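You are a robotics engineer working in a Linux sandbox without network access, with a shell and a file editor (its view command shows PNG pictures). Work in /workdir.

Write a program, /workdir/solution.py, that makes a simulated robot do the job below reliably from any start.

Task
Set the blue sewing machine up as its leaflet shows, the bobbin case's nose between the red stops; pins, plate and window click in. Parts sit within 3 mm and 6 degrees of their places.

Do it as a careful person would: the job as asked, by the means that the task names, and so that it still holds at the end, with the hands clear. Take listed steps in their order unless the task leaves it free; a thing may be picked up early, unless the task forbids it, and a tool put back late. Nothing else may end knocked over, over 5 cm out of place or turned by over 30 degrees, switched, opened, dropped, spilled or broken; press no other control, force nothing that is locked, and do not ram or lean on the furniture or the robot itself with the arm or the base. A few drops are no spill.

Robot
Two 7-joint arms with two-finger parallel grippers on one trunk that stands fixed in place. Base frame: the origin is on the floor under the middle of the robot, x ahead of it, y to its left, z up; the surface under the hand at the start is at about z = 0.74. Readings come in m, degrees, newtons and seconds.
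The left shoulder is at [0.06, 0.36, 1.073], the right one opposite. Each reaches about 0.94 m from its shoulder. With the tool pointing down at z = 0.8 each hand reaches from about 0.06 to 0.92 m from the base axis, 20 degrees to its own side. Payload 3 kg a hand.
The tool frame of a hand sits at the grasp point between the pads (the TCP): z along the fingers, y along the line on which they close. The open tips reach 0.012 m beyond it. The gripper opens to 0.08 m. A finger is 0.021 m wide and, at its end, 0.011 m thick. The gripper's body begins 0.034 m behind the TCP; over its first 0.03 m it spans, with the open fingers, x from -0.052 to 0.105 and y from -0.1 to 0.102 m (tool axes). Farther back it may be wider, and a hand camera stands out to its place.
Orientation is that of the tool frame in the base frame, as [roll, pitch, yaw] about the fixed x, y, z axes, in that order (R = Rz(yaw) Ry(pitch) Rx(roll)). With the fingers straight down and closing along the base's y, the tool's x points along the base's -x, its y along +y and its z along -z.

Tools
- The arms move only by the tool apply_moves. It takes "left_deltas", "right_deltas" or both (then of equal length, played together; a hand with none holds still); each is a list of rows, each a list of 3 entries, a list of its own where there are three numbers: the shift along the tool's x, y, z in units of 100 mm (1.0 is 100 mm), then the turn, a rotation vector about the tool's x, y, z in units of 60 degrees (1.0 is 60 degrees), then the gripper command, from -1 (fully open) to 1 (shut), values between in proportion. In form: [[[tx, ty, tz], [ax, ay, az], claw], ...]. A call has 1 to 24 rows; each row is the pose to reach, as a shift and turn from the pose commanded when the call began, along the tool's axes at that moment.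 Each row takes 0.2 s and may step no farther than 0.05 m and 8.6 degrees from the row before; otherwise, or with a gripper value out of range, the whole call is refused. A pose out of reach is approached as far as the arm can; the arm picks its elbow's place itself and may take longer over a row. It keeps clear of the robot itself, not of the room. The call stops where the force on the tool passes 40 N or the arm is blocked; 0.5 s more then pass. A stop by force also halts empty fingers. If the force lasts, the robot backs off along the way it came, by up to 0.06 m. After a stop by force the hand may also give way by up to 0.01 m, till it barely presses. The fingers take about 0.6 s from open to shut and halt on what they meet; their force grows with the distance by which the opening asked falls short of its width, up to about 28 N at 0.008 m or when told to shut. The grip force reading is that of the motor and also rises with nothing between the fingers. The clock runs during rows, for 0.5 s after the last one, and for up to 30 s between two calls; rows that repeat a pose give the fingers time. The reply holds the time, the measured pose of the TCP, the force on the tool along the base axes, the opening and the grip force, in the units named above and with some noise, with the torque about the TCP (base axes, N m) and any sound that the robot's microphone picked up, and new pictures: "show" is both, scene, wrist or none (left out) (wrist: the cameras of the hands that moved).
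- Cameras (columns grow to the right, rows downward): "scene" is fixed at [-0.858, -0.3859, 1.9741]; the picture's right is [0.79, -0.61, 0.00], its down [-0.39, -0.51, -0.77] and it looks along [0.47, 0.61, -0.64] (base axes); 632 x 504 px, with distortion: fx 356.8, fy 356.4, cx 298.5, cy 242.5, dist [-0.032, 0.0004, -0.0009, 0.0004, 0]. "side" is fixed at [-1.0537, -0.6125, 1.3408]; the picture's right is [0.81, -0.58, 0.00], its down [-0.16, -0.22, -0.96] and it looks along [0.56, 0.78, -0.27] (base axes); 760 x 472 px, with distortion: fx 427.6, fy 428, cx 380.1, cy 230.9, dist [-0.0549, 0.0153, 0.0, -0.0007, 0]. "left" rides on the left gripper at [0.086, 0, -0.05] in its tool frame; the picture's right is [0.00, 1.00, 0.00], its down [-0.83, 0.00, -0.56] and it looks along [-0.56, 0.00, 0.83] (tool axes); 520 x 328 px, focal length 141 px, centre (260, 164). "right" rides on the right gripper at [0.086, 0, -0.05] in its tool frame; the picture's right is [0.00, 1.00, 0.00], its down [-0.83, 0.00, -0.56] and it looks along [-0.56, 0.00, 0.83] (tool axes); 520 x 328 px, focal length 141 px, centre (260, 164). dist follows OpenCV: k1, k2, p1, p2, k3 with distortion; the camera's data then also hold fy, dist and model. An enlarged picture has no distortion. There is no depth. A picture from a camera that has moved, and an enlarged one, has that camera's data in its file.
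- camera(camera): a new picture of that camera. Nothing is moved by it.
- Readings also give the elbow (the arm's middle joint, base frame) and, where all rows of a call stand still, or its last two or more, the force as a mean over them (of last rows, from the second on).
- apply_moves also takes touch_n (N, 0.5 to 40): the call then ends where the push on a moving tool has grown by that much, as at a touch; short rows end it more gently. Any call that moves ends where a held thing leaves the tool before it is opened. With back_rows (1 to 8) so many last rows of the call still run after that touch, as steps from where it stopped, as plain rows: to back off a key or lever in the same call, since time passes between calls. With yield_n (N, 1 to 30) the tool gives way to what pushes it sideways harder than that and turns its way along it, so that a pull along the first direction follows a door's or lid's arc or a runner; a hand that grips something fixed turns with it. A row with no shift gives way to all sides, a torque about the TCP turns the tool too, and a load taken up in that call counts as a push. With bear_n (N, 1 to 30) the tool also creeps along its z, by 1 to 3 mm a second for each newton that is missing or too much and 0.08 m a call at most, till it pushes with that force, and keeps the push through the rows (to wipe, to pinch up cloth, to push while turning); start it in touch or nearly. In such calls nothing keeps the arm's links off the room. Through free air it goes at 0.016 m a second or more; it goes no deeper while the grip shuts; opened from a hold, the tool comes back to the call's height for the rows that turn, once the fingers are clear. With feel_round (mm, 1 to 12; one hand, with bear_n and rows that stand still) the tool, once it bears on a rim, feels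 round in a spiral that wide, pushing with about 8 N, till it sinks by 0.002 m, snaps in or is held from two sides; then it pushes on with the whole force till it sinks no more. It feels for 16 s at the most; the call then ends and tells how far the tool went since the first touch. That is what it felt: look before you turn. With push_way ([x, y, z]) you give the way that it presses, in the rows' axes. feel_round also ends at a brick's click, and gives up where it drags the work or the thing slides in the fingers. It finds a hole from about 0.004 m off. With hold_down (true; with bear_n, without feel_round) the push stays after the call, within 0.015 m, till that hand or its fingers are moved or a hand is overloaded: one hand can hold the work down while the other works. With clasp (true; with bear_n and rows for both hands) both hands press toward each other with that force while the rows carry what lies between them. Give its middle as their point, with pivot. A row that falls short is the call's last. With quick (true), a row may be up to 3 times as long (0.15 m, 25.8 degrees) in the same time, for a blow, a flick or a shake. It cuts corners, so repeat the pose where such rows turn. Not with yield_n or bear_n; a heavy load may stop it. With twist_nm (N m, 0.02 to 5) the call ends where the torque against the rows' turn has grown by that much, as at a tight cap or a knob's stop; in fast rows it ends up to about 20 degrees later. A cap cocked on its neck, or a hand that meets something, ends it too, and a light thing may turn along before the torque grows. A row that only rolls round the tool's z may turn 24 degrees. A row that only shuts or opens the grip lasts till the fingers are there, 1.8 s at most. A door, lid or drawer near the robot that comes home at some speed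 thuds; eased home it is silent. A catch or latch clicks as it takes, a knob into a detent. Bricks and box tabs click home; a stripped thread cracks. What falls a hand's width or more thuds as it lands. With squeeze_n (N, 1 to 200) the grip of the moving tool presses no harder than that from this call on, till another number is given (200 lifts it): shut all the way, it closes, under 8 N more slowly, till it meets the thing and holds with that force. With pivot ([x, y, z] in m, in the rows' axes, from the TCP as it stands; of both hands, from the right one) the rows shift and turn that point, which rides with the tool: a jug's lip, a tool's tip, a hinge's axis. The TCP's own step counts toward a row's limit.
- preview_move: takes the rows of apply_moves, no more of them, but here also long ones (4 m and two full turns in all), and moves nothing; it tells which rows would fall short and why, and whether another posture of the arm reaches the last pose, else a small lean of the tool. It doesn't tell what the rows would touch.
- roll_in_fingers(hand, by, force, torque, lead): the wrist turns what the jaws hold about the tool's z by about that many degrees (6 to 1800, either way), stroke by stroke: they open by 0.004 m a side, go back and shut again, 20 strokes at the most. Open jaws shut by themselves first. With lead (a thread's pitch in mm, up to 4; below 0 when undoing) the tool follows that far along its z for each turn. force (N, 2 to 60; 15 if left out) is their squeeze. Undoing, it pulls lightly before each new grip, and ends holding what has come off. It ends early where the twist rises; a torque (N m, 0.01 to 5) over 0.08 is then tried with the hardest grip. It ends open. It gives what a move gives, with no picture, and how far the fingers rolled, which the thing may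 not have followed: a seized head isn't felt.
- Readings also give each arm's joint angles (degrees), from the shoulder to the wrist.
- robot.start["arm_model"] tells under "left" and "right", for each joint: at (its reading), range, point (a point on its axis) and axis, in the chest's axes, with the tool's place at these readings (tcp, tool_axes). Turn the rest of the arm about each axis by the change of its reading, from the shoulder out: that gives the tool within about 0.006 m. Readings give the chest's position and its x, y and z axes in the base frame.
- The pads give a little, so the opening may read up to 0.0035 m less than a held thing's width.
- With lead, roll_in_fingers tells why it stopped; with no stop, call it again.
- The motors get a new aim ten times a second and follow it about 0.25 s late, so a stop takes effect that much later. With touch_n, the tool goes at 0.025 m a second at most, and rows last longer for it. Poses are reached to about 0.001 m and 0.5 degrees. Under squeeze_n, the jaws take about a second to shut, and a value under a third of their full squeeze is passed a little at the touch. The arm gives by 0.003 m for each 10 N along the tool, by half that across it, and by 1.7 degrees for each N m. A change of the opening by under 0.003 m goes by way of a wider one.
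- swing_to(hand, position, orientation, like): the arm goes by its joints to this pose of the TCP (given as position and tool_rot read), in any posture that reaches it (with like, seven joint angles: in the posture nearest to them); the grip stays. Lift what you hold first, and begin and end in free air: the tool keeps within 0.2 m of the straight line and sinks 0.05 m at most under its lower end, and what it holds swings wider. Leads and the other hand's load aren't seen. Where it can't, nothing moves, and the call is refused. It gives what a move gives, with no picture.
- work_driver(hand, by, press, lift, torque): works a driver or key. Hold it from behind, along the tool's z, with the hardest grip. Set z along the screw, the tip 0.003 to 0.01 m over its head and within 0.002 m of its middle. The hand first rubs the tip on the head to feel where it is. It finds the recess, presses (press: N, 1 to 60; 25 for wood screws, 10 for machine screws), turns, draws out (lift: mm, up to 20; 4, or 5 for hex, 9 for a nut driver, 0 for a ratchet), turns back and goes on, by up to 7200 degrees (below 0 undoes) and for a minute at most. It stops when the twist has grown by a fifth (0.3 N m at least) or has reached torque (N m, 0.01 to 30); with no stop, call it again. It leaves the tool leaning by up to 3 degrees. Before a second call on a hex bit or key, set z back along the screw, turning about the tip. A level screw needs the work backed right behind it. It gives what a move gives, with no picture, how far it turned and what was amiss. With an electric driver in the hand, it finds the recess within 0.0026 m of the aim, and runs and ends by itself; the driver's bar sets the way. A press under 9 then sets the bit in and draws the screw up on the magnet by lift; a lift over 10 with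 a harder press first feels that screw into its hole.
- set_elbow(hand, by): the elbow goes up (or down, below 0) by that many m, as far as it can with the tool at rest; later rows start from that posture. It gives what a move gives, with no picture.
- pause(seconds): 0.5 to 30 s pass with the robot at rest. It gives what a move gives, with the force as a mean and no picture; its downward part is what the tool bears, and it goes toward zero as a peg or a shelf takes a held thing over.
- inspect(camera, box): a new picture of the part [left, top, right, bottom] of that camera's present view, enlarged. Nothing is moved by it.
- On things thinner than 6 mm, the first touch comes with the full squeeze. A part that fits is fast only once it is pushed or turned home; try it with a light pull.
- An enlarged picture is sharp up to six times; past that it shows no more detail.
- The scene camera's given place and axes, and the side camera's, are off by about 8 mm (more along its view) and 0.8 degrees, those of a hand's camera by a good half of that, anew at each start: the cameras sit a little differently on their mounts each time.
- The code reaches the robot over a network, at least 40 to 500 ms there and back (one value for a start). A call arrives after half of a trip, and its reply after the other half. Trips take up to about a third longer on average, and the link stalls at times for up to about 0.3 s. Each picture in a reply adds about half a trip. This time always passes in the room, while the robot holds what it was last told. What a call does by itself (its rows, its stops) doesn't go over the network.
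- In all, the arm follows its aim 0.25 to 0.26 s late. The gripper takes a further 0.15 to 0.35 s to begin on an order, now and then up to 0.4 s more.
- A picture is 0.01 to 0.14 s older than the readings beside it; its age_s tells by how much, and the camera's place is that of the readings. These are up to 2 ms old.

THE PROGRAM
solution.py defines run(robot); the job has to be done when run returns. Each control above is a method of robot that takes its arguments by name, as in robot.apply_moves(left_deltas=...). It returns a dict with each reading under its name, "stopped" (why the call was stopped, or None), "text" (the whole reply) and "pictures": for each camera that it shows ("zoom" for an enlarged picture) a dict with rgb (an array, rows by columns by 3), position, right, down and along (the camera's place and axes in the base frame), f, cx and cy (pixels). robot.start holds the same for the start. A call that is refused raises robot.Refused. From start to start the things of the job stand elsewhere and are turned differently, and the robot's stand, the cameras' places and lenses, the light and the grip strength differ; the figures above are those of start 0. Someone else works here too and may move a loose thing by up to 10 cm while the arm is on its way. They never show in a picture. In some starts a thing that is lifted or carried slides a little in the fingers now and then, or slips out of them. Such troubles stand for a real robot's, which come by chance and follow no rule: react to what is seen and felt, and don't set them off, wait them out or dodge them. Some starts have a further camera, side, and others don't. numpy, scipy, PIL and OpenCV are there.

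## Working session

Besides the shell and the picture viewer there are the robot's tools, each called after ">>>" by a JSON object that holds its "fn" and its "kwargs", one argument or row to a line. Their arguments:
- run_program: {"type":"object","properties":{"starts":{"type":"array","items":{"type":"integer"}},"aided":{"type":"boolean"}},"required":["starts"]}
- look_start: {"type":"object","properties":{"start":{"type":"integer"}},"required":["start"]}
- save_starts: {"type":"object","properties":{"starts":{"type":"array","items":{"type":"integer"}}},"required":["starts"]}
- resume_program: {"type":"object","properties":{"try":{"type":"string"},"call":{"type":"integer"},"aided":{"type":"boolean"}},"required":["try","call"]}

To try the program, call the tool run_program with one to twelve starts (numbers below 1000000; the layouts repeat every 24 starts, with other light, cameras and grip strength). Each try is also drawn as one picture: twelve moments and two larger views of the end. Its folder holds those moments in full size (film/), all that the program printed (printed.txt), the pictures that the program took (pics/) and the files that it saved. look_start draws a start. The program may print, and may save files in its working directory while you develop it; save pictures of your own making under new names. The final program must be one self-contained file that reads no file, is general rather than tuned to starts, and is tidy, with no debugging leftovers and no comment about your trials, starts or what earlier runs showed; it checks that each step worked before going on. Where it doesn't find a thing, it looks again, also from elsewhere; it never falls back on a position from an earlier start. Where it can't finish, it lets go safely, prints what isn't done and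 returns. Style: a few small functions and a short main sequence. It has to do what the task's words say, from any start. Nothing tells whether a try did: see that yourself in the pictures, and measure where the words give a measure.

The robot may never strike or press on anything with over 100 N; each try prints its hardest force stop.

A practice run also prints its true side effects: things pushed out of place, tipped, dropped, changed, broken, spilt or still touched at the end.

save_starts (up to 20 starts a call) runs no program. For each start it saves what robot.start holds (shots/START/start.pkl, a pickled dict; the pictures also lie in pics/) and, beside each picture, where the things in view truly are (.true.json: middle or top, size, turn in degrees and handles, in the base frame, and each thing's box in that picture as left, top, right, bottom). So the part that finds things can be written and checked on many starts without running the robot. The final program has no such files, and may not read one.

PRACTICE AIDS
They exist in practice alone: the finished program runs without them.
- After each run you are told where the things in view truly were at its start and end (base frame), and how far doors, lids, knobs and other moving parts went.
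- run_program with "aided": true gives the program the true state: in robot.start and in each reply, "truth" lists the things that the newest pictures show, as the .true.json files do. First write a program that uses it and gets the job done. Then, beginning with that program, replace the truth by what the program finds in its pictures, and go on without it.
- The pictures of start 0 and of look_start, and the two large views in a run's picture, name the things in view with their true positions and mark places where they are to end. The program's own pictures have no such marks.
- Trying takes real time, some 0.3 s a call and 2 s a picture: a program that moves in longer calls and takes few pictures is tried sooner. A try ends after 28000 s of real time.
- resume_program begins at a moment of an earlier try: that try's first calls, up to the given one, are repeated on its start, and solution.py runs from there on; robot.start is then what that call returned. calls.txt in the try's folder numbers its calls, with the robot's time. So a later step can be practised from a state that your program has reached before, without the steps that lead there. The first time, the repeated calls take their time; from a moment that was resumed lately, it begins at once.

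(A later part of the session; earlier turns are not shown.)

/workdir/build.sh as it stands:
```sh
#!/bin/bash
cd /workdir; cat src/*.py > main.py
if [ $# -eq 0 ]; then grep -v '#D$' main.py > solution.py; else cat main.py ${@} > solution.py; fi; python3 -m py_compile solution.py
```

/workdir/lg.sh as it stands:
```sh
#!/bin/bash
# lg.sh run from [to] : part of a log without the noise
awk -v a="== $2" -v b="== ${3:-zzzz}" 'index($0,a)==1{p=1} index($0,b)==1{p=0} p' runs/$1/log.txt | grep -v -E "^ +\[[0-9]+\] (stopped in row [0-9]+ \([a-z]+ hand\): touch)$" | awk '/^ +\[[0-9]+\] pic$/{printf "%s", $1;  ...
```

```bash
cd /workdir; grep -v -E "pic$|swing|touch$|width" runs/074_start212/log.txt | cut -c1-130 | head -120; ./build.sh devlog.py d1.py
```

```text
== bobbin case: call 107, clock 153, cpu 0
  left way (15, 15, (0, 0, 0)) 5.4 (15, 15, (0, 0, 0)) 8.3
  measure bobbin case [0.02 0.25 0.  ] 0.0 0.95
  held 28.4 agree 0.7 0.75 shift 0 [0. 0. 0.] [0. 0. 1.]
  put down [ 0.76 -0.45  0.3 ]
  left way (0, 27, (0, 0, 0)) 9.1 (0, 27, (0, 0, 0)) 12
  measure bobbin case [ 0.55 -0.54  0.  ] -1.5 0.89
  held 29.1 agree 0.66 0.65 shift 0 [0. 0. 0.] [-0.  -0.   0.5]
  lowered [-0.14 -0.24  2.9 ]
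  pressed [ 0.11 -1.19 -4.06] 0 [-0.01  0.04  0.01]
Trying again: the bobbin case is not home.
  measure bobbin case [-3.2  -1.23  0.  ] -1.5 0.7
  right way (0, np.float64(19.498022513334835), (np.float64(0.18773969478049976), np.float64(0.0), np.float64(3.5))) 0.8 (0, np.fl
  measure bobbin case [1.1  0.82 0.  ] -0.0 0.68
Trying again: the right hand has no clear way to [638. -95. 835.].
  measure bobbin case [-3.45 -1.04  0.  ] -1.5 0.68
  pressed [-3.29 -1.09 -4.06] 0 [-0.01 -0.02 -0.01]
Trying again: the bobbin case is not home.
  measure bobbin case [-3.38 -1.28  0.  ] -2.0 0.7
  left way (0, np.float64(19.412853657855624), (np.float64(0.186103154143861), np.float64(0.0), np.float64(3.5))) 0.8 (0, np.float
  measure bobbin case [-2.14  2.14  0.  ] -7.0 0.62
Trying again: the fingers missed the bobbin case.
  measure bobbin case [-3.12 -1.42  0.  ] -1.5 0.69
  pressed [-2.39 -1.59 -3.96] 0 [ 0.   -0.02  0.  ]
  pressed [ 0.41  0.01 -3.86] 0 [-0.07 -0.01 -0.03]
  pressed [ 0.01 -0.19 -3.86] 0 [ 0.02  0.   -0.02]
  pressed [ 0.01 -0.19 -4.16] 0 [-0.02  0.02  0.02]
Trying again: the bobbin case is not home.
  measure bobbin case [-5.99 -0.13  0.  ] 8.0 0.65
  measure spool [-0.09  0.03  0.  ] 0.0 0.96
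  measure pin block [ 0.01 -0.37  0.  ] -0.1 0.89
  right way (0, np.float64(18.895657938790748), (np.float64(0.1763189575011288), np.float64(0.0), np.float64(3.5))) 1.2 (0, np.flo
  measure bobbin case [-0.05 -0.16  0.  ] 0.5 0.63
Trying again: the fingers missed the bobbin case.
  measure bobbin case [-5.65 -0.3   0.  ] 8.5 0.67
  measure spool [ 0.13 -0.23  0.  ] 0.0 0.96
  measure pin block [ 0.08 -0.18  0.  ] -0.1 0.92
  drag left [-69.28  40.     0.  ] (0, 27, (0, 0, 0)) 4.05 10.8
  measure bobbin case [-11.38  -1.58   0.  ] -15.0 0.63
  left way (15, np.float64(12.089010585975704), (np.float64(0.07216996392485563), np.float64(0.0), np.float64(3.5))) 1.4 (15, np.f
  measure bobbin case [-0.3   2.32  0.  ] 0.5 0.61
Trying again: the fingers missed the bobbin case.
  measure bobbin case [-11.3   -1.38   0.  ] -15.0 0.67
  left way (15, np.float64(12.177401362858413), (np.float64(0.0732291871368622), np.float64(0.0), np.float64(3.5))) 1.5 (15, np.fl
  measure bobbin case [0.28 1.89 0.  ] 0.5 0.7
Trying again: the fingers missed the bobbin case.
  measure bobbin case [-11.45  -1.44   0.  ] -15.0 0.7
  measure spool [0.14 0.27 0.  ] 0.0 0.98
  measure pin block [ 0.01 -0.09  0.  ] -0.1 0.9
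  right way (15, np.float64(12.100813683008838), (np.float64(0.0723109589090834), np.float64(0.0), np.float64(3.5))) 1.5 (15, np.f
  measure bobbin case [-0.34 -0.17  0.  ] -0.0 0.65
Trying again: the fingers missed the bobbin case.
  measure bobbin case [-11.15  -1.37   0.  ] -15.0 0.66
  measure spool [0.32 0.04 0.  ] 0.0 0.97
  measure pin block [ 0.04 -0.24  0.  ] -0.1 0.91
  drag left [-80.   0.   0.] (0, 27, (0, 0, 0)) 4.05 10.8
  measure bobbin case [-5.43 -3.75  0.  ] 23.0 0.29
spot bobbin case
spot bobbin case
spot bobbin case
spot bobbin case
spot bobbin case
spot bobbin case
spot bobbin case
spot bobbin case
spot bobbin case
spot bobbin case
spot bobbin case
spot bobbin case
spot bobbin case
spot bobbin case
spot bobbin case
spot bobbin case
spot bobbin case
spot bobbin case
  measure bobbin case [  6.27  -4.19 -18.3 ] 6.5 0.27
  measure bobbin case [-0.14 -2.64  0.  ] -2.0 0.16
  measure bobbin case [ 0.82 -5.68  0.  ] -4.0 0.16
  measure bobbin case [ 5.1  -3.86  0.  ] -12.5 0.21
  measure bobbin case [ 9.95 -3.64  0.  ] 5.5 0.24
  measure bobbin case [4.12 0.94 0.  ] -2.5 0.31
  right way (0, np.float64(22.322869686236658), (np.float64(0.24607926470553257), np.float64(0.0), np.float64(3.5))) 0.8 (0, np.fl
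  measure bobbin case [-2.18 -6.79  0.  ] 2.0 0.3
Trying again: the bobbin case is not where it should be.
  measure bobbin case [-6.39 -9.9   0.  ] 7.5 0.35
spot bobbin case
spot bobbin case
spot bobbin case
spot bobbin case
spot bobbin case
spot bobbin case
spot bobbin case
spot bobbin case
spot bobbin case
spot bobbin case
spot bobbin case
spot bobbin case
spot bobbin case
spot bobbin case
spot bobbin case
spot bobbin case
spot bobbin case
spot bobbin case
spot bobbin case
  measure bobbin case [ 1.1  -5.46  0.  ] 9.0 0.2
  measure bobbin case [0.32 2.28 0.  ] 7.0 0.29
  measure bobbin case [-3.24 -0.18  0.  ] 0.5 0.15
   [540] heard: thud, thud
  measure bobbin case [-0.93 -0.16 15.11] 1.0 0.15
  measure bobbin case [4.38 1.15 0.  ] -5.5 0.21
  measure bobbin case [-10.22  -1.37   0.  ] 39.0 0.16
  measure bobbin case [5.21 1.21 0.  ] 6.0 0.28
  measure bobbin case [2.9  4.79 0.  ] -9.0 0.19
Stopped: the bobbin case could not be fitted
== end: call 559, clock 970, cpu 237
```

>>> {"fn": "run_program", "kwargs": {
  "starts": [240,242,243,244,245,246,247,248,249,250]
}}

```text
start 240: the program ran to its end; ended at 1073 s after 559 calls; force stops 0; side effects: none; picture: runs/075_start240/film.png
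truly, at the start (base frame, m): rotary hook middle [0.564, 0.068, 0.746], turned -2.0 degrees; bobbin case middle [0.568, 0.171, 0.746], turned 163.0 degrees; wound bobbin middle [0.561, 0.228, 0.746], turned -105.0 degrees; bare bobbin middle [0.564, 0.324, 0.746], turned -115.0 degrees; flat-bed attachment middle [0.812, 0.263, 0.766], turned 92.0 degrees; spool felt middle [0.69, 0.18, 0.755], turned -90.0 degrees; spool felt middle [0.69, 0.11, 0.755], turned -90.0 degrees; sewing cone middle [0.804, 0.398, 0.788], turned 13.0 degrees; thread spool middle [0.712, 0.015, 0.768], turned 77.0 degrees; spool holder middle [0.63, 0.004, 0.746], turned -112.0 degrees; hook plate middle [0.69, 0.315, 0.755], turned -90.0 degrees; bobbin window middle [0.69, 0.235, 0.758], turned -90.0 degrees; spool pin middle [0.837, 0.102, 0.793], turned -86.0 degrees; spool pin middle [0.84, 0.047, 0.793], turned -86.0 degrees; blue sewing machine stitch dial middle [0.665, -0.312, 0.875], turned to 0.0 degrees (shut 0.0, open 240.0); blue sewing machine handwheel middle [0.708, -0.374, 0.925], turned to 0.0 degrees (shut 0.0, open 360.0)
truly, at the end (base frame, m): rotary hook middle [0.639, -0.095, 0.793], turned -3.0 degrees; bobbin case middle [0.645, -0.096, 0.797], turned -91.0 degrees; wound bobbin middle [0.64, -0.095, 0.8], turned -135.0 degrees; bare bobbin middle [0.697, -0.328, 0.989], turned -85.0 degrees; flat-bed attachment middle [0.585, -0.125, 0.786], turned 90.0 degrees; spool felt middle [0.71, -0.181, 0.982], turned -165.0 degrees; spool felt middle [0.71, -0.26, 0.982], turned 165.0 degrees; sewing cone middle [0.709, -0.18, 1.032], turned 29.0 degrees; thread spool middle [0.71, -0.26, 1.012], turned 137.0 degrees; spool holder middle [0.71, -0.261, 1.046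], turned 98.0 degrees; hook plate middle [0.64, -0.095, 0.81], turned -90.0 degrees; bobbin window middle [0.64, -0.095, 0.815], turned -91.0 degrees; spool pin middle [0.71, -0.26, 1.01], turned 61.0 degrees; spool pin middle [0.71, -0.18, 1.009], turned 135.0 degrees; blue sewing machine handwheel middle [0.708, -0.374, 0.925], turned to 0.0 degrees (shut 0.0, open 360.0); blue sewing machine stitch dial middle [0.665, -0.312, 0.875], turned to 0.0 degrees (shut 0.0, open 240.0)
truly, parts that move: blue sewing machine stitch dial turns from 0 (shut) to 240 (open) degrees: 0 at the start, 0 to 0 on the way, 0 at the end; blue sewing machine handwheel turns from 0 (shut) to 360 (open) degrees: 0 at the start, 0 to 0 on the way, 0 at the end

start 242: the program ran to its end; ended at 1084 s after 534 calls; force stops 0; side effects: none; picture: runs/075_start242/film.png
truly, at the start (base frame, m): rotary hook middle [0.701, 0.024, 0.746], turned -75.0 degrees; bobbin case middle [0.557, 0.128, 0.746], turned -54.0 degrees; wound bobbin middle [0.54, 0.19, 0.746], turned -123.0 degrees; bare bobbin middle [0.528, 0.259, 0.746], turned -19.0 degrees; flat-bed attachment middle [0.813, 0.357, 0.766], turned 57.0 degrees; spool felt middle [0.696, 0.197, 0.755], turned -91.0 degrees; spool felt middle [0.696, 0.127, 0.755], turned -91.0 degrees; sewing cone middle [0.561, 0.398, 0.788], turned -168.0 degrees; thread spool middle [0.514, -0.009, 0.768], turned 167.0 degrees; spool holder middle [0.621, 0.031, 0.746], turned 32.0 degrees; hook plate middle [0.698, 0.332, 0.755], turned -91.0 degrees; bobbin window middle [0.697, 0.252, 0.758], turned -91.0 degrees; spool pin middle [0.833, 0.081, 0.793], turned -105.0 degrees; spool pin middle [0.819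, 0.028, 0.793], turned -105.0 degrees; blue sewing machine stitch dial middle [0.665, -0.312, 0.875], turned to 0.0 degrees (shut 0.0, open 240.0); blue sewing machine middle [0.658, -0.2, 0.869], turned -90.0 degrees
truly, at the end (base frame, m): rotary hook middle [0.64, -0.096, 0.793], turned 1.0 degrees; bobbin case middle [0.645, -0.095, 0.797], turned -88.0 degrees; wound bobbin middle [0.64, -0.096, 0.8], turned -154.0 degrees; bare bobbin middle [0.697, -0.328, 0.989], turned 86.0 degrees; flat-bed attachment middle [0.585, -0.126, 0.786], turned 90.0 degrees; spool felt middle [0.71, -0.18, 0.982], turned -135.0 degrees; spool felt middle [0.71, -0.26, 0.982], turned 134.0 degrees; sewing cone middle [0.711, -0.18, 1.032], turned -109.0 degrees; thread spool middle [0.71, -0.261, 1.012], turned -88.0 degrees; spool holder middle [0.71, -0.261, 1.046], turned -161.0 degrees; hook plate middle [0.64, -0.095, 0.81], turned -90.0 degrees; bobbin window middle [0.64, -0.095, 0.815], turned 91.0 degrees; spool pin middle [0.71, -0.261, 1.01], turned 106.0 degrees; spool pin middle [0.71, -0.18, 1.009], turned 134.0 degrees; blue sewing machine handwheel middle [0.708, -0.374, 0.925], turned to -0.0 degrees (shut 0.0, open 360.0); blue sewing machine stitch dial middle [0.665, -0.312, 0.875], turned to 0.0 degrees (shut 0.0, open 240.0)
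truly, parts that move: blue sewing machine stitch dial turns from 0 (shut) to 240 (open) degrees: 0 at the start, 0 to 0 on the way, 0 at the end; blue sewing machine handwheel turns from 0 (shut) to 360 (open) degrees: 0 at the start, 0 to 0 on the way, -0 at the end

start 243: the program ran to its end; ended at 1330 s after 610 calls; force stops 0; side effects: none; picture: runs/075_start243/film.png
truly, at the start (base frame, m): rotary hook middle [0.519, 0.085, 0.746], turned -6.0 degrees; bobbin case middle [0.577, 0.064, 0.746], turned -169.0 degrees; wound bobbin middle [0.596, 0.196, 0.746], turned -100.0 degrees; bare bobbin middle [0.607, 0.25, 0.746], turned -116.0 degrees; flat-bed attachment middle [0.535, 0.307, 0.766], turned 88.0 degrees; spool felt middle [0.682, 0.254, 0.755], turned -87.0 degrees; spool felt middle [0.685, 0.184, 0.755], turned -87.0 degrees; sewing cone middle [0.827, 0.391, 0.788], turned 163.0 degrees; thread spool middle [0.678, 0.07, 0.768], turned 73.0 degrees; spool holder middle [0.822, 0.199, 0.746], turned -157.0 degrees; hook plate middle [0.675, 0.389, 0.755], turned -87.0 degrees; bobbin window middle [0.679, 0.309, 0.758], turned -87.0 degrees; spool pin middle [0.785, 0.129, 0.793], turned -62.0 degrees; spool pin middle [0.811, 0.081, 0.793], turned -62.0 degrees; blue sewing machine stitch dial middle [0.665, -0.262, 0.875], turned to 0.0 degrees (shut 0.0, open 240.0); blue sewing machine handwheel middle [0.708, -0.324, 0.925], turned to 0.0 degrees (shut 0.0, open 360.0)
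truly, at the end (base frame, m): rotary hook middle [0.64, -0.044, 0.793], turned -6.0 degrees; bobbin case middle [0.645, -0.045, 0.797], turned -91.0 degrees; wound bobbin middle [0.639, -0.045, 0.8], turned -174.0 degrees; bare bobbin middle [0.697, -0.278, 0.989], turned -113.0 degrees; flat-bed attachment middle [0.585, -0.075, 0.786], turned 90.0 degrees; spool felt middle [0.71, -0.13, 0.982], turned -148.0 degrees; spool felt middle [0.71, -0.21, 0.982], turned -104.0 degrees; sewing cone middle [0.712, -0.129, 1.032], turned -168.0 degrees; thread spool middle [0.71, -0.209, 1.012], turned 112.0 degrees; spool holder middle [0.711, -0.21, 1.046], turned -157.0 degrees; hook plate middle [0.64, -0.045, 0.81], turned -90.0 degrees; bobbin window middle [0.64, -0.045, 0.815], turned 89.0 degrees; spool pin middle [0.71, -0.21, 1.01], turned -166.0 degrees; spool pin middle [0.71, -0.13, 1.009], turned 180.0 degrees; blue sewing machine handwheel middle [0.708, -0.324, 0.925], turned to 0.0 degrees (shut 0.0, open 360.0); blue sewing machine stitch dial middle [0.665, -0.262, 0.875], turned to 0.0 degrees (shut 0.0, open 240.0)
truly, parts that move: blue sewing machine stitch dial turns from 0 (shut) to 240 (open) degrees: 0 at the start, 0 to 0 on the way, 0 at the end; blue sewing machine handwheel turns from 0 (shut) to 360 (open) degrees: 0 at the start, 0 to 0 on the way, 0 at the end

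start 244: the program ran to its end; ended at 2267 s after 1092 calls; force stops 0; side effects: none; picture: runs/075_start244/film.png
truly, at the start (base frame, m): rotary hook middle [0.606, 0.027, 0.746], turned 94.0 degrees; bobbin case middle [0.566, 0.124, 0.746], turned 124.0 degrees; wound bobbin middle [0.595, 0.206, 0.746], turned -72.0 degrees; bare bobbin middle [0.567, 0.278, 0.746], turned -80.0 degrees; flat-bed attachment middle [0.783, 0.31, 0.766], turned -94.0 degrees; spool felt middle [0.687, 0.179, 0.755], turned -91.0 degrees; spool felt middle [0.685, 0.109, 0.755], turned -91.0 degrees; sewing cone middle [0.562, 0.399, 0.788], turned 119.0 degrees; thread spool middle [0.79, -0.059, 0.768], turned -96.0 degrees; spool holder middle [0.536, 0.191, 0.746], turned -104.0 degrees; hook plate middle [0.689, 0.314, 0.755], turned -91.0 degrees; bobbin window middle [0.688, 0.234, 0.758], turned -91.0 degrees; spool pin middle [0.791, 0.132, 0.793], turned -90.0 degrees; spool pin middle [0.791, 0.077, 0.793], turned -90.0 degrees; blue sewing machine stitch dial middle [0.665, -0.312, 0.875], turned to 0.0 degrees (shut 0.0, open 240.0); blue sewing machine handwheel middle [0.708, -0.374, 0.925], turned to 0.0 degrees (shut 0.0, open 360.0)
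truly, at the end (base frame, m): rotary hook middle [0.639, -0.095, 0.793], turned 135.0 degrees; bobbin case middle [0.645, -0.094, 0.797], turned -91.0 degrees; wound bobbin middle [0.639, -0.095, 0.8], turned -22.0 degrees; bare bobbin middle [0.567, 0.278, 0.746], turned -80.0 degrees; flat-bed attachment middle [0.585, -0.125, 0.786], turned -90.0 degrees; spool felt middle [0.71, -0.18, 0.982], turned 75.0 degrees; spool felt middle [0.71, -0.261, 0.982], turned -75.0 degrees; sewing cone middle [0.589, 0.011, 0.788], turned -87.0 degrees; thread spool middle [0.79, -0.059, 0.768], turned -96.0 degrees; spool holder middle [0.536, 0.191, 0.746], turned -104.0 degrees; hook plate middle [0.64, -0.095, 0.81], turned -90.0 degrees; bobbin window middle [0.64, -0.095, 0.815], turned -90.0 degrees; spool pin middle [0.71, -0.26, 1.009], turned 69.0 degrees; spool pin middle [0.71, -0.18, 1.009], turned 150.0 degrees; blue sewing machine handwheel middle [0.708, -0.374, 0.925], turned to -0.0 degrees (shut 0.0, open 360.0); blue sewing machine stitch dial middle [0.665, -0.312, 0.875], turned to 0.0 degrees (shut 0.0, open 240.0)
truly, parts that move: blue sewing machine stitch dial turns from 0 (shut) to 240 (open) degrees: 0 at the start, 0 to 0 on the way, 0 at the end; blue sewing machine handwheel turns from 0 (shut) to 360 (open) degrees: 0 at the start, 0 to 0 on the way, -0 at the end
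Stopped: the spool could not be fitted. Not fitted: spool, cone, bare bobbin, spool holder.

start 245: the program ran to its end; ended at 1089 s after 615 calls; force stops 0; side effects: none; picture: runs/075_start245/film.png
truly, at the start (base frame, m): rotary hook middle [0.632, -0.016, 0.746], turned 17.0 degrees; bobbin case middle [0.61, 0.12, 0.746], turned -162.0 degrees; wound bobbin middle [0.589, 0.199, 0.746], turned -102.0 degrees; bare bobbin middle [0.646, 0.26, 0.746], turned -23.0 degrees; flat-bed attachment middle [0.859, 0.255, 0.766], turned 102.0 degrees; spool felt middle [0.734, 0.174, 0.755], turned -94.0 degrees; spool felt middle [0.729, 0.104, 0.755], turned -94.0 degrees; sewing cone middle [0.59, 0.255, 0.788], turned 138.0 degrees; thread spool middle [0.699, -0.013, 0.768], turned 175.0 degrees; spool holder middle [0.561, -0.132, 0.746], turned 45.0 degrees; hook plate middle [0.744, 0.308, 0.755], turned -94.0 degrees; bobbin window middle [0.738, 0.229, 0.758], turned -94.0 degrees; spool pin middle [0.836, 0.052, 0.793], turned -85.0 degrees; spool pin middle [0.841, -0.002, 0.793], turned -85.0 degrees; blue sewing machine stitch dial middle [0.715, -0.362, 0.875], turned to 0.0 degrees (shut 0.0, open 240.0); blue sewing machine middle [0.708, -0.25, 0.869], turned -90.0 degrees
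truly, at the end (base frame, m): rotary hook middle [0.69, -0.145, 0.793], turned 16.0 degrees; bobbin case middle [0.696, -0.146, 0.797], turned -89.0 degrees; wound bobbin middle [0.692, -0.146, 0.8], turned -161.0 degrees; bare bobbin middle [0.747, -0.378, 0.989], turned 22.0 degrees; flat-bed attachment middle [0.635, -0.175, 0.786], turned 90.0 degrees; spool felt middle [0.759, -0.23, 0.982], turned -48.0 degrees; spool felt middle [0.76, -0.31, 0.982], turned 19.0 degrees; sewing cone middle [0.76, -0.231, 1.032], turned 78.0 degrees; thread spool middle [0.759, -0.31, 1.012], turned -125.0 degrees; spool holder middle [0.759, -0.31, 1.046], turned 74.0 degrees; hook plate middle [0.69, -0.145, 0.81], turned -90.0 degrees; bobbin window middle [0.69, -0.145, 0.815], turned -92.0 degrees; spool pin middle [0.76, -0.31, 1.009], turned 60.0 degrees; spool pin middle [0.76, -0.23, 1.009], turned 133.0 degrees; blue sewing machine handwheel middle [0.758, -0.424, 0.925], turned to -0.0 degrees (shut 0.0, open 360.0); blue sewing machine stitch dial middle [0.715, -0.362, 0.875], turned to 0.0 degrees (shut 0.0, open 240.0)
truly, parts that move: blue sewing machine stitch dial turns from 0 (shut) to 240 (open) degrees: 0 at the start, 0 to 0 on the way, 0 at the end; blue sewing machine handwheel turns from 0 (shut) to 360 (open) degrees: 0 at the start, 0 to 0 on the way, -0 at the end

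start 246: the program ran to its end; ended at 978 s after 578 calls; force stops 0; side effects: none; picture: runs/075_start246/film.png
truly, at the start (base frame, m): rotary hook middle [0.678, 0.138, 0.746], turned 24.0 degrees; bobbin case middle [0.648, 0.215, 0.746], turned -49.0 degrees; wound bobbin middle [0.623, 0.148, 0.746], turned -103.0 degrees; bare bobbin middle [0.605, 0.349, 0.746], turned -150.0 degrees; flat-bed attachment middle [0.905, 0.338, 0.766], turned -73.0 degrees; spool felt middle [0.778, 0.231, 0.755], turned -98.0 degrees; spool felt middle [0.768, 0.161, 0.755], turned -98.0 degrees; sewing cone middle [0.666, 0.432, 0.788], turned 137.0 degrees; thread spool middle [0.697, 0.058, 0.768], turned 110.0 degrees; spool holder middle [0.638, 0.053, 0.746], turned 178.0 degrees; hook plate middle [0.798, 0.364, 0.755], turned -98.0 degrees; bobbin window middle [0.786, 0.285, 0.758], turned -98.0 degrees; spool pin middle [0.894, 0.191, 0.793], turned -100.0 degrees; spool pin middle [0.884, 0.137, 0.793], turned -100.0 degrees; blue sewing machine stitch dial middle [0.765, -0.262, 0.875], turned to 0.0 degrees (shut 0.0, open 240.0); blue sewing machine middle [0.758, -0.15, 0.869], turned -90.0 degrees
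truly, at the end (base frame, m): rotary hook middle [0.74, -0.045, 0.793], turned 85.0 degrees; bobbin case middle [0.745, -0.045, 0.797], turned -88.0 degrees; wound bobbin middle [0.739, -0.045, 0.8], turned -111.0 degrees; bare bobbin middle [0.605, 0.349, 0.746], turned -150.0 degrees; flat-bed attachment middle [0.686, -0.075, 0.786], turned -90.0 degrees; spool felt middle [0.81, -0.13, 0.982], turned -141.0 degrees; spool felt middle [0.667, 0.063, 0.761], turned 44.0 degrees; sewing cone middle [0.666, 0.432, 0.788], turned 137.0 degrees; thread spool middle [0.697, 0.058, 0.768], turned 110.0 degrees; spool holder middle [0.638, 0.053, 0.746], turned 178.0 degrees; hook plate middle [0.74, -0.045, 0.81], turned -90.0 degrees; bobbin window middle [0.74, -0.045, 0.815], turned -90.0 degrees; spool pin middle [0.81, -0.21, 1.009], turned 91.0 degrees; spool pin middle [0.81, -0.13, 1.009], turned 91.0 degrees; blue sewing machine handwheel middle [0.808, -0.324, 0.925], turned to -0.0 degrees (shut 0.0, open 360.0); blue sewing machine stitch dial middle [0.765, -0.262, 0.875], turned to 0.0 degrees (shut 0.0, open 240.0)
truly, parts that move: blue sewing machine stitch dial turns from 0 (shut) to 240 (open) degrees: 0 at the start, 0 to 0 on the way, 0 at the end; blue sewing machine handwheel turns from 0 (shut) to 360 (open) degrees: 0 at the start, 0 to 0 on the way, -0 at the end
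Stopped: the right felt was not found. Not fitted: right felt, spool, cone, bare bobbin, spool holder.

start 247: the program ran to its end; ended at 980 s after 541 calls; force stops 0; side effects: none; picture: runs/075_start247/film.png
truly, at the start (base frame, m): rotary hook middle [0.619, 0.075, 0.746], turned -106.0 degrees; bobbin case middle [0.58, 0.174, 0.746], turned -53.0 degrees; wound bobbin middle [0.658, 0.214, 0.746], turned -91.0 degrees; bare bobbin middle [0.647, 0.332, 0.746], turned -119.0 degrees; flat-bed attachment middle [0.843, 0.316, 0.766], turned 101.0 degrees; spool felt middle [0.732, 0.185, 0.755], turned -95.0 degrees; spool felt middle [0.726, 0.116, 0.755], turned -95.0 degrees; sewing cone middle [0.569, 0.238, 0.788], turned 171.0 degrees; thread spool middle [0.758, 0.005, 0.768], turned 24.0 degrees; spool holder middle [0.619, 0.001, 0.746], turned -89.0 degrees; hook plate middle [0.744, 0.32, 0.755], turned -95.0 degrees; bobbin window middle [0.737, 0.24, 0.758], turned -95.0 degrees; spool pin middle [0.851, 0.166, 0.793], turned -113.0 degrees; spool pin middle [0.829, 0.115, 0.793], turned -113.0 degrees; blue sewing machine stitch dial middle [0.715, -0.312, 0.875], turned to 0.0 degrees (shut 0.0, open 240.0); blue sewing machine middle [0.708, -0.2, 0.869], turned -90.0 degrees
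truly, at the end (base frame, m): rotary hook middle [0.689, -0.095, 0.793], turned -104.0 degrees; bobbin case middle [0.694, -0.095, 0.797], turned -88.0 degrees; wound bobbin middle [0.689, -0.094, 0.8], turned 88.0 degrees; bare bobbin middle [0.747, -0.328, 0.989], turned -69.0 degrees; flat-bed attachment middle [0.635, -0.124, 0.786], turned -90.0 degrees; spool felt middle [0.76, -0.181, 0.982], turned -137.0 degrees; spool felt middle [0.76, -0.26, 0.982], turned 161.0 degrees; sewing cone middle [0.76, -0.18, 1.032], turned 126.0 degrees; thread spool middle [0.76, -0.261, 1.012], turned 39.0 degrees; spool holder middle [0.761, -0.261, 1.046], turned 107.0 degrees; hook plate middle [0.69, -0.095, 0.81], turned -90.0 degrees; bobbin window middle [0.69, -0.095, 0.815], turned 90.0 degrees; spool pin middle [0.76, -0.18, 1.009], turned 121.0 degrees; spool pin middle [0.76, -0.261, 1.01], turned 74.0 degrees; blue sewing machine handwheel middle [0.758, -0.374, 0.925], turned to 0.0 degrees (shut 0.0, open 360.0); blue sewing machine stitch dial middle [0.715, -0.312, 0.875], turned to 0.0 degrees (shut 0.0, open 240.0)
truly, parts that move: blue sewing machine stitch dial turns from 0 (shut) to 240 (open) degrees: 0 at the start, 0 to 0 on the way, 0 at the end; blue sewing machine handwheel turns from 0 (shut) to 360 (open) degrees: 0 at the start, 0 to 0 on the way, 0 at the end

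start 248: the program ran to its end; ended at 1059 s after 581 calls; force stops 0; side effects: none; picture: runs/075_start248/film.png
truly, at the start (base frame, m): rotary hook middle [0.573, 0.082, 0.746], turned -89.0 degrees; bobbin case middle [0.636, 0.161, 0.746], turned -41.0 degrees; wound bobbin middle [0.581, 0.16, 0.746], turned -74.0 degrees; bare bobbin middle [0.634, 0.288, 0.746], turned -54.0 degrees; flat-bed attachment middle [0.814, 0.394, 0.766], turned 84.0 degrees; spool felt middle [0.712, 0.23, 0.755], turned -90.0 degrees; spool felt middle [0.712, 0.16, 0.755], turned -90.0 degrees; sewing cone middle [0.533, 0.275, 0.788], turned 151.0 degrees; thread spool middle [0.634, 0.101, 0.768], turned 110.0 degrees; spool holder middle [0.517, -0.007, 0.746], turned -5.0 degrees; hook plate middle [0.713, 0.365, 0.755], turned -90.0 degrees; bobbin window middle [0.713, 0.285, 0.758], turned -90.0 degrees; spool pin middle [0.815, 0.204, 0.793], turned -99.0 degrees; spool pin middle [0.806, 0.15, 0.793], turned -99.0 degrees; blue sewing machine stitch dial middle [0.665, -0.262, 0.875], turned to 0.0 degrees (shut 0.0, open 240.0); blue sewing machine middle [0.658, -0.15, 0.869], turned -90.0 degrees
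truly, at the end (base frame, m): rotary hook middle [0.64, -0.045, 0.793], turned -90.0 degrees; bobbin case middle [0.646, -0.045, 0.797], turned -90.0 degrees; wound bobbin middle [0.641, -0.045, 0.8], turned -25.0 degrees; bare bobbin middle [0.697, -0.278, 0.989], turned -23.0 degrees; flat-bed attachment middle [0.585, -0.075, 0.786], turned -90.0 degrees; spool felt middle [0.71, -0.21, 0.982], turned -90.0 degrees; spool felt middle [0.71, -0.131, 0.982], turned -60.0 degrees; sewing cone middle [0.71, -0.13, 1.032], turned 90.0 degrees; thread spool middle [0.71, -0.21, 1.012], turned 156.0 degrees; spool holder middle [0.709, -0.211, 1.046], turned 40.0 degrees; hook plate middle [0.64, -0.045, 0.81], turned -90.0 degrees; bobbin window middle [0.64, -0.045, 0.815], turned 90.0 degrees; spool pin middle [0.709, -0.21, 1.01], turned 135.0 degrees; spool pin middle [0.71, -0.13, 1.009], turned 149.0 degrees; blue sewing machine handwheel middle [0.708, -0.324, 0.925], turned to -0.0 degrees (shut 0.0, open 360.0); blue sewing machine stitch dial middle [0.665, -0.262, 0.875], turned to 0.0 degrees (shut 0.0, open 240.0)
truly, parts that move: blue sewing machine stitch dial turns from 0 (shut) to 240 (open) degrees: 0 at the start, 0 to 0 on the way, 0 at the end; blue sewing machine handwheel turns from 0 (shut) to 360 (open) degrees: 0 at the start, 0 to 0 on the way, -0 at the end

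start 249: the program ran to its end; ended at 1009 s after 465 calls; force stops 0; side effects: none; picture: runs/075_start249/film.png
truly, at the start (base frame, m): rotary hook middle [0.567, 0.079, 0.746], turned 98.0 degrees; bobbin case middle [0.563, 0.139, 0.746], turned -74.0 degrees; wound bobbin middle [0.564, 0.216, 0.746], turned -118.0 degrees; bare bobbin middle [0.54, 0.259, 0.746], turned 64.0 degrees; flat-bed attachment middle [0.8, 0.276, 0.766], turned 64.0 degrees; spool felt middle [0.687, 0.153, 0.755], turned -91.0 degrees; spool felt middle [0.686, 0.083, 0.755], turned -91.0 degrees; sewing cone middle [0.631, 0.413, 0.788], turned -14.0 degrees; thread spool middle [0.502, -0.03, 0.768], turned 7.0 degrees; spool holder middle [0.595, 0.015, 0.746], turned 150.0 degrees; hook plate middle [0.689, 0.288, 0.755], turned -91.0 degrees; bobbin window middle [0.688, 0.208, 0.758], turned -91.0 degrees; spool pin middle [0.809, 0.136, 0.793], turned -71.0 degrees; spool pin middle [0.828, 0.084, 0.793], turned -71.0 degrees; blue sewing machine stitch dial middle [0.665, -0.312, 0.875], turned to 0.0 degrees (shut 0.0, open 240.0); blue sewing machine handwheel middle [0.708, -0.374, 0.925], turned to 0.0 degrees (shut 0.0, open 360.0)
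truly, at the end (base frame, m): rotary hook middle [0.64, -0.095, 0.793], turned -141.0 degrees; bobbin case middle [0.647, -0.095, 0.797], turned -91.0 degrees; wound bobbin middle [0.642, -0.094, 0.8], turned -12.0 degrees; bare bobbin middle [0.54, 0.259, 0.746], turned 64.0 degrees; flat-bed attachment middle [0.8, 0.276, 0.766], turned 64.0 degrees; spool felt middle [0.687, 0.154, 0.755], turned -91.0 degrees; spool felt middle [0.686, 0.084, 0.755], turned -91.0 degrees; sewing cone middle [0.631, 0.413, 0.788], turned -14.0 degrees; thread spool middle [0.502, -0.03, 0.768], turned 7.0 degrees; spool holder middle [0.595, 0.015, 0.746], turned 150.0 degrees; hook plate middle [0.64, -0.095, 0.81], turned -90.0 degrees; bobbin window middle [0.64, -0.095, 0.815], turned -90.0 degrees; spool pin middle [0.809, 0.136, 0.793], turned -71.0 degrees; spool pin middle [0.828, 0.084, 0.793], turned -71.0 degrees; blue sewing machine handwheel middle [0.708, -0.374, 0.925], turned to -0.0 degrees (shut 0.0, open 360.0); blue sewing machine stitch dial middle [0.665, -0.312, 0.875], turned to 0.0 degrees (shut 0.0, open 240.0)
truly, parts that move: blue sewing machine stitch dial turns from 0 (shut) to 240 (open) degrees: 0 at the start, 0 to 0 on the way, 0 at the end; blue sewing machine handwheel turns from 0 (shut) to 360 (open) degrees: 0 at the start, 0 to 0 on the way, -0 at the end
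Stopped: the window could not be fitted. Not fitted: window, attachment, right pin, left pin, left felt, right felt, spool, cone, bare bobbin, spool holder.

start 250: the program ran to its end; ended at 1147 s after 623 calls; force stops 0; side effects: none; picture: runs/075_start250/film.png
truly, at the start (base frame, m): rotary hook middle [0.63, 0.395, 0.746], turned 60.0 degrees; bobbin case middle [0.612, 0.065, 0.746], turned 84.0 degrees; wound bobbin middle [0.627, 0.118, 0.746], turned 71.0 degrees; flat-bed attachment middle [0.804, 0.403, 0.766], turned 87.0 degrees; spool felt middle [0.728, 0.26, 0.755], turned -90.0 degrees; spool felt middle [0.728, 0.19, 0.755], turned -90.0 degrees; sewing cone middle [0.646, 0.466, 0.788], turned -165.0 degrees; thread spool middle [0.567, 0.141, 0.768], turned -77.0 degrees; spool holder middle [0.55, 0.349, 0.746], turned -154.0 degrees; hook plate middle [0.727, 0.395, 0.755], turned -90.0 degrees; bobbin window middle [0.727, 0.315, 0.758], turned -90.0 degrees; spool pin middle [0.835, 0.132, 0.793], turned -97.0 degrees; blue sewing machine middle [0.708, -0.15, 0.869], turned -90.0 degrees; blue sewing machine stitch dial middle [0.715, -0.262, 0.875], turned to 0.0 degrees (shut 0.0, open 240.0)
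truly, at the end (base frame, m): rotary hook middle [0.69, -0.045, 0.793], turned 166.0 degrees; bobbin case middle [0.695, -0.046, 0.797], turned -90.0 degrees; wound bobbin middle [0.69, -0.046, 0.8], turned -109.0 degrees; bare bobbin middle [0.747, -0.278, 0.989], turned 21.0 degrees; flat-bed attachment middle [0.635, -0.075, 0.786], turned 90.0 degrees; spool felt middle [0.76, -0.13, 0.982], turned -151.0 degrees; spool felt middle [0.76, -0.21, 0.982], turned -150.0 degrees; sewing cone middle [0.761, -0.13, 1.032], turned -150.0 degrees; thread spool middle [0.76, -0.21, 1.012], turned -31.0 degrees; spool holder middle [0.759, -0.21, 1.046], turned 147.0 degrees; hook plate middle [0.69, -0.045, 0.81], turned 90.0 degrees; bobbin window middle [0.69, -0.045, 0.815], turned -90.0 degrees; spool pin middle [0.76, -0.21, 1.009], turned 121.0 degrees; spool pin middle [0.76, -0.13, 1.009], turned 137.0 degrees; blue sewing machine handwheel middle [0.758, -0.324, 0.925], turned to -0.0 degrees (shut 0.0, open 360.0); blue sewing machine stitch dial middle [0.715, -0.262, 0.875], turned to 0.0 degrees (shut 0.0, open 240.0)
truly, parts that move: blue sewing machine stitch dial turns from 0 (shut) to 240 (open) degrees: 0 at the start, 0 to 0 on the way, 0 at the end; blue sewing machine handwheel turns from 0 (shut) to 360 (open) degrees: 0 at the start, 0 to 0 on the way, -0 at the end
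```

```bash
cd /workdir; W=170 ./lg.sh 075_start249 "plate" | grep -v -E "swing|width" | head -70
```

```text
== plate: call 134, clock 233, cpu 40
  left way (0, 27, (0, -28, 0)) 4.6 (0, 27, (0, -28, 0)) 12
[137]  measure plate [0.81 0.43 0.  ] -0.1 0.97
[146]  held 26.1 agree 0.22 0.22 shift 0 [0. 0. 0.] [-0.  0.  0.]
  lowered [-0.24 -0.14  4.8 ]
  pressed [ 0.57 -0.04  4.54] 0 [0.02 0.01 0.01]
   [159] heard: snap
  pressed [ 0.27  0.96 -0.36] 1 [ 0.02  0.03 -0.01]
== window: call 163, clock 292, cpu 42
  left way (0, 27, (0, 0, 0)) 1.4 (0, 27, (0, 0, 0)) 12
[167]  measure window [0.71 0.53 0.  ] -1.5 0.9
[177]  held 21.2 agree 0.04 0.04 shift 0 [0. 0. 0.] [ 0.  0. -0.]
   [179] heard: snap / stopped in row 4 (left hand): touch
  lowered [-0.46  0.26  4.2 ]
   [180] the left tool went since the first touch: [-0.0008, 0.0006, -0.0004] / heard: pop / stopped in row 3 (left hand): it sank and bears again, or is held from two si
  lowered [-1.36  0.76  3.4 ]
  lowered [-0.36 -0.24  3.7 ]
  pressed [-0.09 -0.04  0.22] 1 [-0.01  0.05  0.06]
  pressed [-0.29 -0.24  0.02] 1 [-0.01  0.05 -0.06]
  pressed [ 0.01 -0.34 -0.18] 1 [0.03 0.03 0.  ]
  pressed [ 0.61  0.06 -0.28] 1 [ 0.05  0.04 -0.03]
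Trying again: the window is not home.
[207]  measure window [-0.09  0.59  0.  ] 1.0 0.84
  left way (0, np.float64(26.04759708421133), (np.float64(0.3350505253636615), np.float64(0.0), np.float64(3.3))) 3.8 (0, np.float64(26.04759708421133), (np.float64(0.335
[212]  measure window [-1.4  -0.22  2.5 ] -1.0 0.91
Trying again: the fingers missed the window.
[225]  measure window [0.07 0.49 0.  ] 1.0 0.87
  pressed [-0.29 -0.34 -0.08] 1 [ 0.03  0.08 -0.02]
  pressed [ 0.21 -0.54 -0.18] 1 [0.04 0.05 0.01]
  pressed [ 0.51  0.26 -0.08] 1 [ 0.    0.02 -0.01]
  pressed [ 0.31  0.16 -0.18] 1 [-0.03  0.06 -0.03]
Trying again: the window is not home.
[249]  measure window [-0.41 -0.07  0.  ] 0.5 0.86
  left way (0, np.float64(25.884576981251072), (np.float64(0.3308697903695373), np.float64(0.0), np.float64(3.3))) 3.8 (0, np.float64(25.884576981251072), (np.float64(0.3
[254]  measure window [-1.83  0.34  2.5 ] -0.5 0.92
   [260] heard: pop
Trying again: the fingers missed the window.
[268]  measure window [2.05 0.74 0.  ] 0.5 0.87
   [274] heard: snap
  pressed [ 2.71  0.76 -0.38] 1 [ 0.03 -0.02  0.03]
  pressed [ 0.31 -1.54 -0.08] 1 [0.03 0.07 0.06]
  pressed [ 0.71 -0.34 -0.38] 1 [ 0.    0.04 -0.03]
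  pressed [ 0.01 -0.74 -0.18] 1 [ 0.   -0.03 -0.01]
Trying again: the window is not home.
[292]  measure window [-0.56  0.66  0.  ] 1.0 0.86
[295]  measure spool [-0.06  0.15  0.  ] 0.0 0.96
[300]  measure pin block [ 0.17 -0.16  0.  ] -0.0 0.88
  left way (0, np.float64(25.65015364594762), (np.float64(0.32490389237566414), np.float64(0.0), np.float64(3.3))) 3.8 (0, np.float64(25.65015364594762), (np.float64(0.32
[303]  measure window [-1.73 -0.17  2.5 ] -0.0 0.9
Trying again: the fingers missed the window.
[316]  measure window [-0.38  0.43  0.  ] 0.5 0.88
  pressed [0.11 0.46 0.02] 1 [ 0.   -0.02 -0.04]
  pressed [-0.09 -0.64 -0.18] 1 [ 0.04  0.02 -0.01]
  pressed [ 0.31 -0.24  0.02] 1 [ 0.01 -0.01  0.  ]
  pressed [ 0.31 -0.84 -0.28] 1 [0.05 0.06 0.03]
Trying again: the window is not home.
[340]  measure window [-0.28  1.    0.  ] 1.0 0.88
[343]  measure spool [ 0.2  -0.03  0.  ] 0.0 0.97
[348]  measure pin block [-0.26 -0.35  0.  ] 0.0 0.91
  drag left [-69.28  40.     0.  ] (0, 35, (0, 0, 0)) 6.0 9.6
[359]  measure window [-0.14  0.98  0.  ] 0.5 0.88
  right way (0, np.float64(25.960690740093767), (np.float64(0.3328185005939705), np.float64(0.0), np.float64(3.3))) 3.8 (0, np.float64(25.960690740093767), (np.float64(0.
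[362]  measure window [-0.19 -0.32  0.  ] -0.0 0.85
[372]  held 21.0 agree 0.29 0.29 shift 0 [0. 0. 0.] [-0.  0. -0.]
  put down [1.08 0.08 2.6 ]
  left way (0, 27, (0, 0, 0)) 12.0 (0, 27, (0, 0, 0)) 12
[381]  measure window [2.39 0.77 0.  ] -0.5 0.78
[391]  held 20.8 agree 0.34 0.34 shift 0 [0. 0. 0.] [-0. -0. -0.]
  lowered [-0.02 -0.07  2.5 ]
  pressed [ 0.81 -0.54 -0.18] 1 [ 0.03  0.02 -0.04]
```

```bash
cd /workdir; W=150 ./lg.sh 075_start244 "push" "right pin" | grep -v -E "swing|width" | head -70; ./sm.sh 075 | grep -E "^--|!!" | cut -c1-260
```

```text
== push: call 283, clock 469, cpu 66
  left way (0, 0, (0, 0, 0)) 12.0 (0, 0, (0, 0, 0)) 12.0
[286]  measure cone [-0.62 -0.34  0.  ] 0.0 0.97
[295]  held 26.5 agree 0.82 0.82 shift 0 [0. 0. 0.] [ 0. -0.  0.]
  put down [-0.2   0.77  0.2 ]
  right way (90, -15, (0, 0, 0)) 12.0 (0, -15, (0, 0, 0)) 12
[304]  measure cone [-0.87  1.91  0.  ] -0.0 0.93
[311]  held 26.3 agree 0.88 0.88 shift 0 [0. 0. 0.] [-0.  0.  0.]
  shove 12.0 [175.28  -8.21  16.8   27.  ]
  shove 11.98 [178.23  -9.68  15.68  27.01]
   [313] heard: thud / stopped in row 10 (right hand): the held thing left the tool
Trying again: the cone slipped out of the fingers.
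[319]spot cone 0.80[ 26. 245.  16.]L 0.53[ 39. 246.  16.]L 0.53[ 18. 246.  16.]L
[322]  measure cone [-0.39  0.05  0.  ] 0.0 0.79
[327]spot spool
[330]spot spool
[335]spot spool
[340]spot spool 0.87[133. 141.  28.] 0.68[136. 139.  28.] 0.42[122. 130.  14.]L
[345]  measure spool [-0.72  0.15  0.  ] 0.0 0.97
Trying again: neither hand can get at the cone.
[350]spot cone 0.85[ 25. 246.  16.]L 0.67[ 16. 245.  16.]L 0.47[ 35. 246.  16.]L
[353]  measure cone [ 0.41 -0.13  0.  ] 0.0 0.78
[358]spot spool
[361]spot spool
[366]spot spool
[371]spot spool 0.88[133. 141.  28.] 0.57[136. 139.  28.]
[376]  measure spool [-0.93 -0.18  0.  ] 0.0 0.98
[381]  measure left felt [-0.77  0.55  0.  ] 0.0 0.9
[384]  measure right felt [-0.5   0.16  0.  ] 0.0 0.82
[389]  measure spool [-0.29  0.35  0.  ] 0.0 0.97
[394]  measure pin block [-0.47 -0.01  0.  ] 0.4 0.92
  drag right [-80.   0.   0.] (315, 27, (0, 0, 0)) 10.8 10.6
[406]spot cone 0.83[-55. 245.  16.]L 0.64[-65. 245.  16.]L 0.49[-46. 244.  16.]L
[409]  measure cone [-0.57  0.19  0.  ] -0.0 0.85
  right way (345, 90, (3, 0, 0)) 10.0 (345, 90, (3, 0, 0)) 12.0
[414]  measure cone [0.14 0.1  0.  ] -0.0 0.86
[424]  held 31.5 agree 0.47 0.83 shift 0 [-2.06 -2.39 -0.94] [-0.08 -0.3  -0.  ]
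  put down [-0.47 -0.22 -0.23]
  left way (165, -76, (3, 0, 0)) 10.8 (60, -76, (3, 0, 0)) 6.5
[433]  measure cone [-1.16 -0.    0.  ] 0.1 0.87
[443]  held 31.9 agree 0.88 0.88 shift 0 [0. 0. 0.] [-0.  0.  0.]
  put down [ 0.08 -0.1   0.59]
  right way (90, -15, (0, 0, 0)) 12.0 (0, -15, (0, 0, 0)) 12
[452]  measure cone [-0.88 -0.22  0.  ] -0.0 0.92
[459]  held 26.1 agree 0.87 0.87 shift 0 [0. 0. 0.] [-0. -0.  0.]
  shove 11.99 [169.9   -9.19  17.07  27.  ]
  shove 11.98 [171.05 -10.83  16.04  27.01]
Trying again: the right hand has no clear way to [ 819. -113.  858.].
[464]  held 26.1 agree 0.88 0.88 shift 0 [0. 0. 0.] [-0.  0.  0.]
  put down [-0.26  1.18  0.1 ]
[473]spot cone 0.93[-69. 211.  48.] 0.66[-65. 209.  48.] 0.52[-34. 117.  88.]L
[476]  measure cone [0.06 0.06 0.  ] 0.0 0.95
[481]spot spool 0.57[113. 151.  14.]L
[484]  measure spool [-15.21  59.85   0.  ] -0.0 0.19
[487]spot spool
[492]spot spool
[497]spot spool 0.89[133. 140.  28.] 0.42[143. 133.  14.]L 0.41[122. 129.  14.]L
[502]  measure spool [-1.32  0.59  0.  ] 0.0 0.97
-- 075_start240
window    180 m(0.5,0.2,0;-0.5;0.94) !!the window slipped out of the fingers. s0.81[ 31. 435. 23.] m(-0.5,-0.4,0;-0;0.94) m(0.4,-0.3,0;-0;0.94) !!the window slipped out of the fingers. s0.93[ 30. 435. 18.] m(1.6,-0.6,-5.3;0.5;0.88) m(-0.1,-0.1,0;0.5;0.91) h(0.
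ttachment 241 m(1.1,-0.2,0;-1.2;0.73) !!the attachment slipped out of the fingers. s26.] 0.49[153. 491. 26.] m(0.8,0.1,0;0.1;0.95) m(0.4,-1,0;-0.1;0.74) h(0.1>0.5;0.8,-3.9,-3.3) L(-0.3,1,12.6) L(1.6,-1.1,4.5) L(0.7,-0.5,5.7) P(0) 
-- 075_start242
-- 075_start243
cone      412 m(-0.7,-0.8,0;0;0.95) h(0.6>0.7;0.4,0.4,0.3) PUT m(-0.7,0.5,0;0;0.95) h(0.8>0.9;-0.7,0.5,0.2) L(0.5,0.8,0) m(2,0.9,0;0;0.95) !!the cone does not sit right. m(2.5,1,0;0;0.96) m(-0.6,-0.1,0;0;0.98) h(0.7>0.7;0,0,0) L(0.7,0.4,-0.2) m(1.4,1.1,0;0;0.9
re bobbin 482 m(-0.1,0.2,0;0;0.92) THUD !!the bare bobbin slipped out of the fingers. sspot bare bobbin s0.42[ 85. -50. 250.]L s0.60[ 81. -78. 254.]L m(9,9,9;9;0) s78.] 0.59[-22. -67. 82.]L m(0.4,0.9,0;0;0.84) m(-1.4,-0.6,0;0;0.89) h(0.6>0.8;-0.6,-0,0.2) PUT m
-- 075_start244
nd bobbin 134 m(-0.7,0.5,0;0;0.88) !!the fingers missed the wound bobbin. s10.]L 0.43[-45. 477. 10.]L m(0.1,0.3,0;0;0.85) m(0.4,-0.3,0;0;0.88) h(0.6>0.6;0,0,0) L(-0.5,-1.2,8.5) L(2.8,1.5,3.5) L(-1.1,-0.2,3.8) P(-0.2) 
ttachment 235 m(1,-0.8,0;0;0.73) !!the attachment slipped out of the fingers. s26.] 0.47[115. 522. 26.] m(0.3,-0.5,0;0.1;0.95) m(0.6,0,0;-0;0.74) h(0.5>0.5;0,0,0) L(0.5,0.1,6.8) P(-0.1) 
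push      283 m(-0.6,-0.3,0;0;0.97) h(0.8>0.8;0,0,0) PUT m(-0.9,1.9,0;-0;0.93) h(0.9>0.9;0,0,0) THUD !!the cone slipped out of the fingers. s0.53[ 18. 246. 16.]L m(-0.4,0.1,0;0;0.79) sspot spool sspot spool sspot spool s28.] 0.42[122. 130. 14.]L m(-0.7,0.1,0;0
spool     655 m(1.5,-0.3,0;-0;0.97) !!the fingers met something above the spool. sspool 0.64[111. 150. 14.]L m(-13.7,65.6,0;-0;0.19) sspot spool sspot spool s28.] 0.45[122. 129. 14.]L m(-1.7,0.9,0;0;0.98) m(-0,0.3,0;0;0.94) m(-0.2,0.2,0;0.2;0.99) m(1.1,-0.5,0;
-- 075_start245
ttachment 227 m(1.1,0.5,0;1.3;0.73) !!the fingers met something above the attachment. s26.] 0.45[136. 501. 26.] m(0.2,0,0;-0;0.88) m(0.2,-0.9,0;-0.2;0.87) m(-1.1,-0.6,0;-0.1;0.71) h(0.2>0.8;3.1,3.2,0.5) PUT m(0.7,-4.1,0;-0;0.74) h(0.4>0.4;0,0,0) L(0.8,-0.5,6.7
ight felt 422 m(-0.4,0.9,0;0;0.93) !!the fingers missed the right felt. s0.62[ 30. 345. 20.] m(-1.3,0.7,0;0;0.78) m(-1.5,0.5,7;-0;0.74) !!the fingers missed the right felt. s0.89[ 33. 334. 8.] m(0.3,0,0;0;0.84) m(-0.1,-0,0;0;0.96) m(-0.3,0.1,0;0;0.97) m(1,-1.2
-- 075_start246
ight felt 367 m(-0.9,-0.4,0;-0;0.92) h(0.5>0.8;-0.1,-1.3,0) PUT m(0.4,1.8,0;-0;0.99) !!the right felt slipped out of the fingers. sfelt 0.44[-84. 214. 2.] sspot right felt sfelt 0.50[-80. 213. 2.] m(-5.1,-2.7,0;0;0.41) sspot right felt sspot right felt sspot r
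-- 075_start247
-- 075_start248
plate     161 m(0.5,-0,0;-0.3;0.98) h(0.2>0.2;0,0,0) !!the finger has slid off the lip of the plate's hole. h(0.3>0.3;0,0,0) PUT s0.50[ 3. 248. 2.] m(0.7,-0.1,0;-0.1;0.98) m(-0.6,-0.1,0;-0;0.98) h(0.5>0.5;0,0,0) L(-0.2,0.1,4.4) SNAP P(-0.6) 
-- 075_start249
window    163 m(0.7,0.5,0;-1.5;0.9) h(0>0;0,0,0) SNAP L(-0.5,0.3,4.2) POP L(-1.4,0.8,3.4) L(-0.4,-0.2,3.7) P(0.2) P(0) P(-0.2) P(-0.3) !!the window is not home. m(-0.1,0.6,0;1;0.84) m(-1.4,-0.2,2.5;-1;0.91) !!the fingers missed the window. m(0.1,0.5,0;1;0.87) 
-- 075_start250
hook       61 m(-0.9,-0.5,0;0;0.9) !!the hook slipped out of the fingers. s6.] 0.60[-79. 436. 6.] m(-0.4,-0.2,0;0;0.94) m(-0,-0.2,0;-0;0.78) h(0.4>0.7;0.2,-0.3,0.8) L(-2.5,-0,9.6) L(0.1,-0.1,10) P(0) 
plate     184 m(-0.8,-0.2,0;0;0.91) h(0.8>0.8;0.1,0.1,0.3) PUT m(-0.7,0.8,0;0.2;0.98) h(0.5>0.5;0,0,0) !!the finger has slid off the lip of the plate's hole. h(0.4>0.4;0,0,0) PUT s0.58[ 2. 91. 21.] m(-0.5,-0.5,0;-0;0.97) m(-0.1,-0.1,0;0.2;0.98) h(0.5>0.5;0,0,0
```

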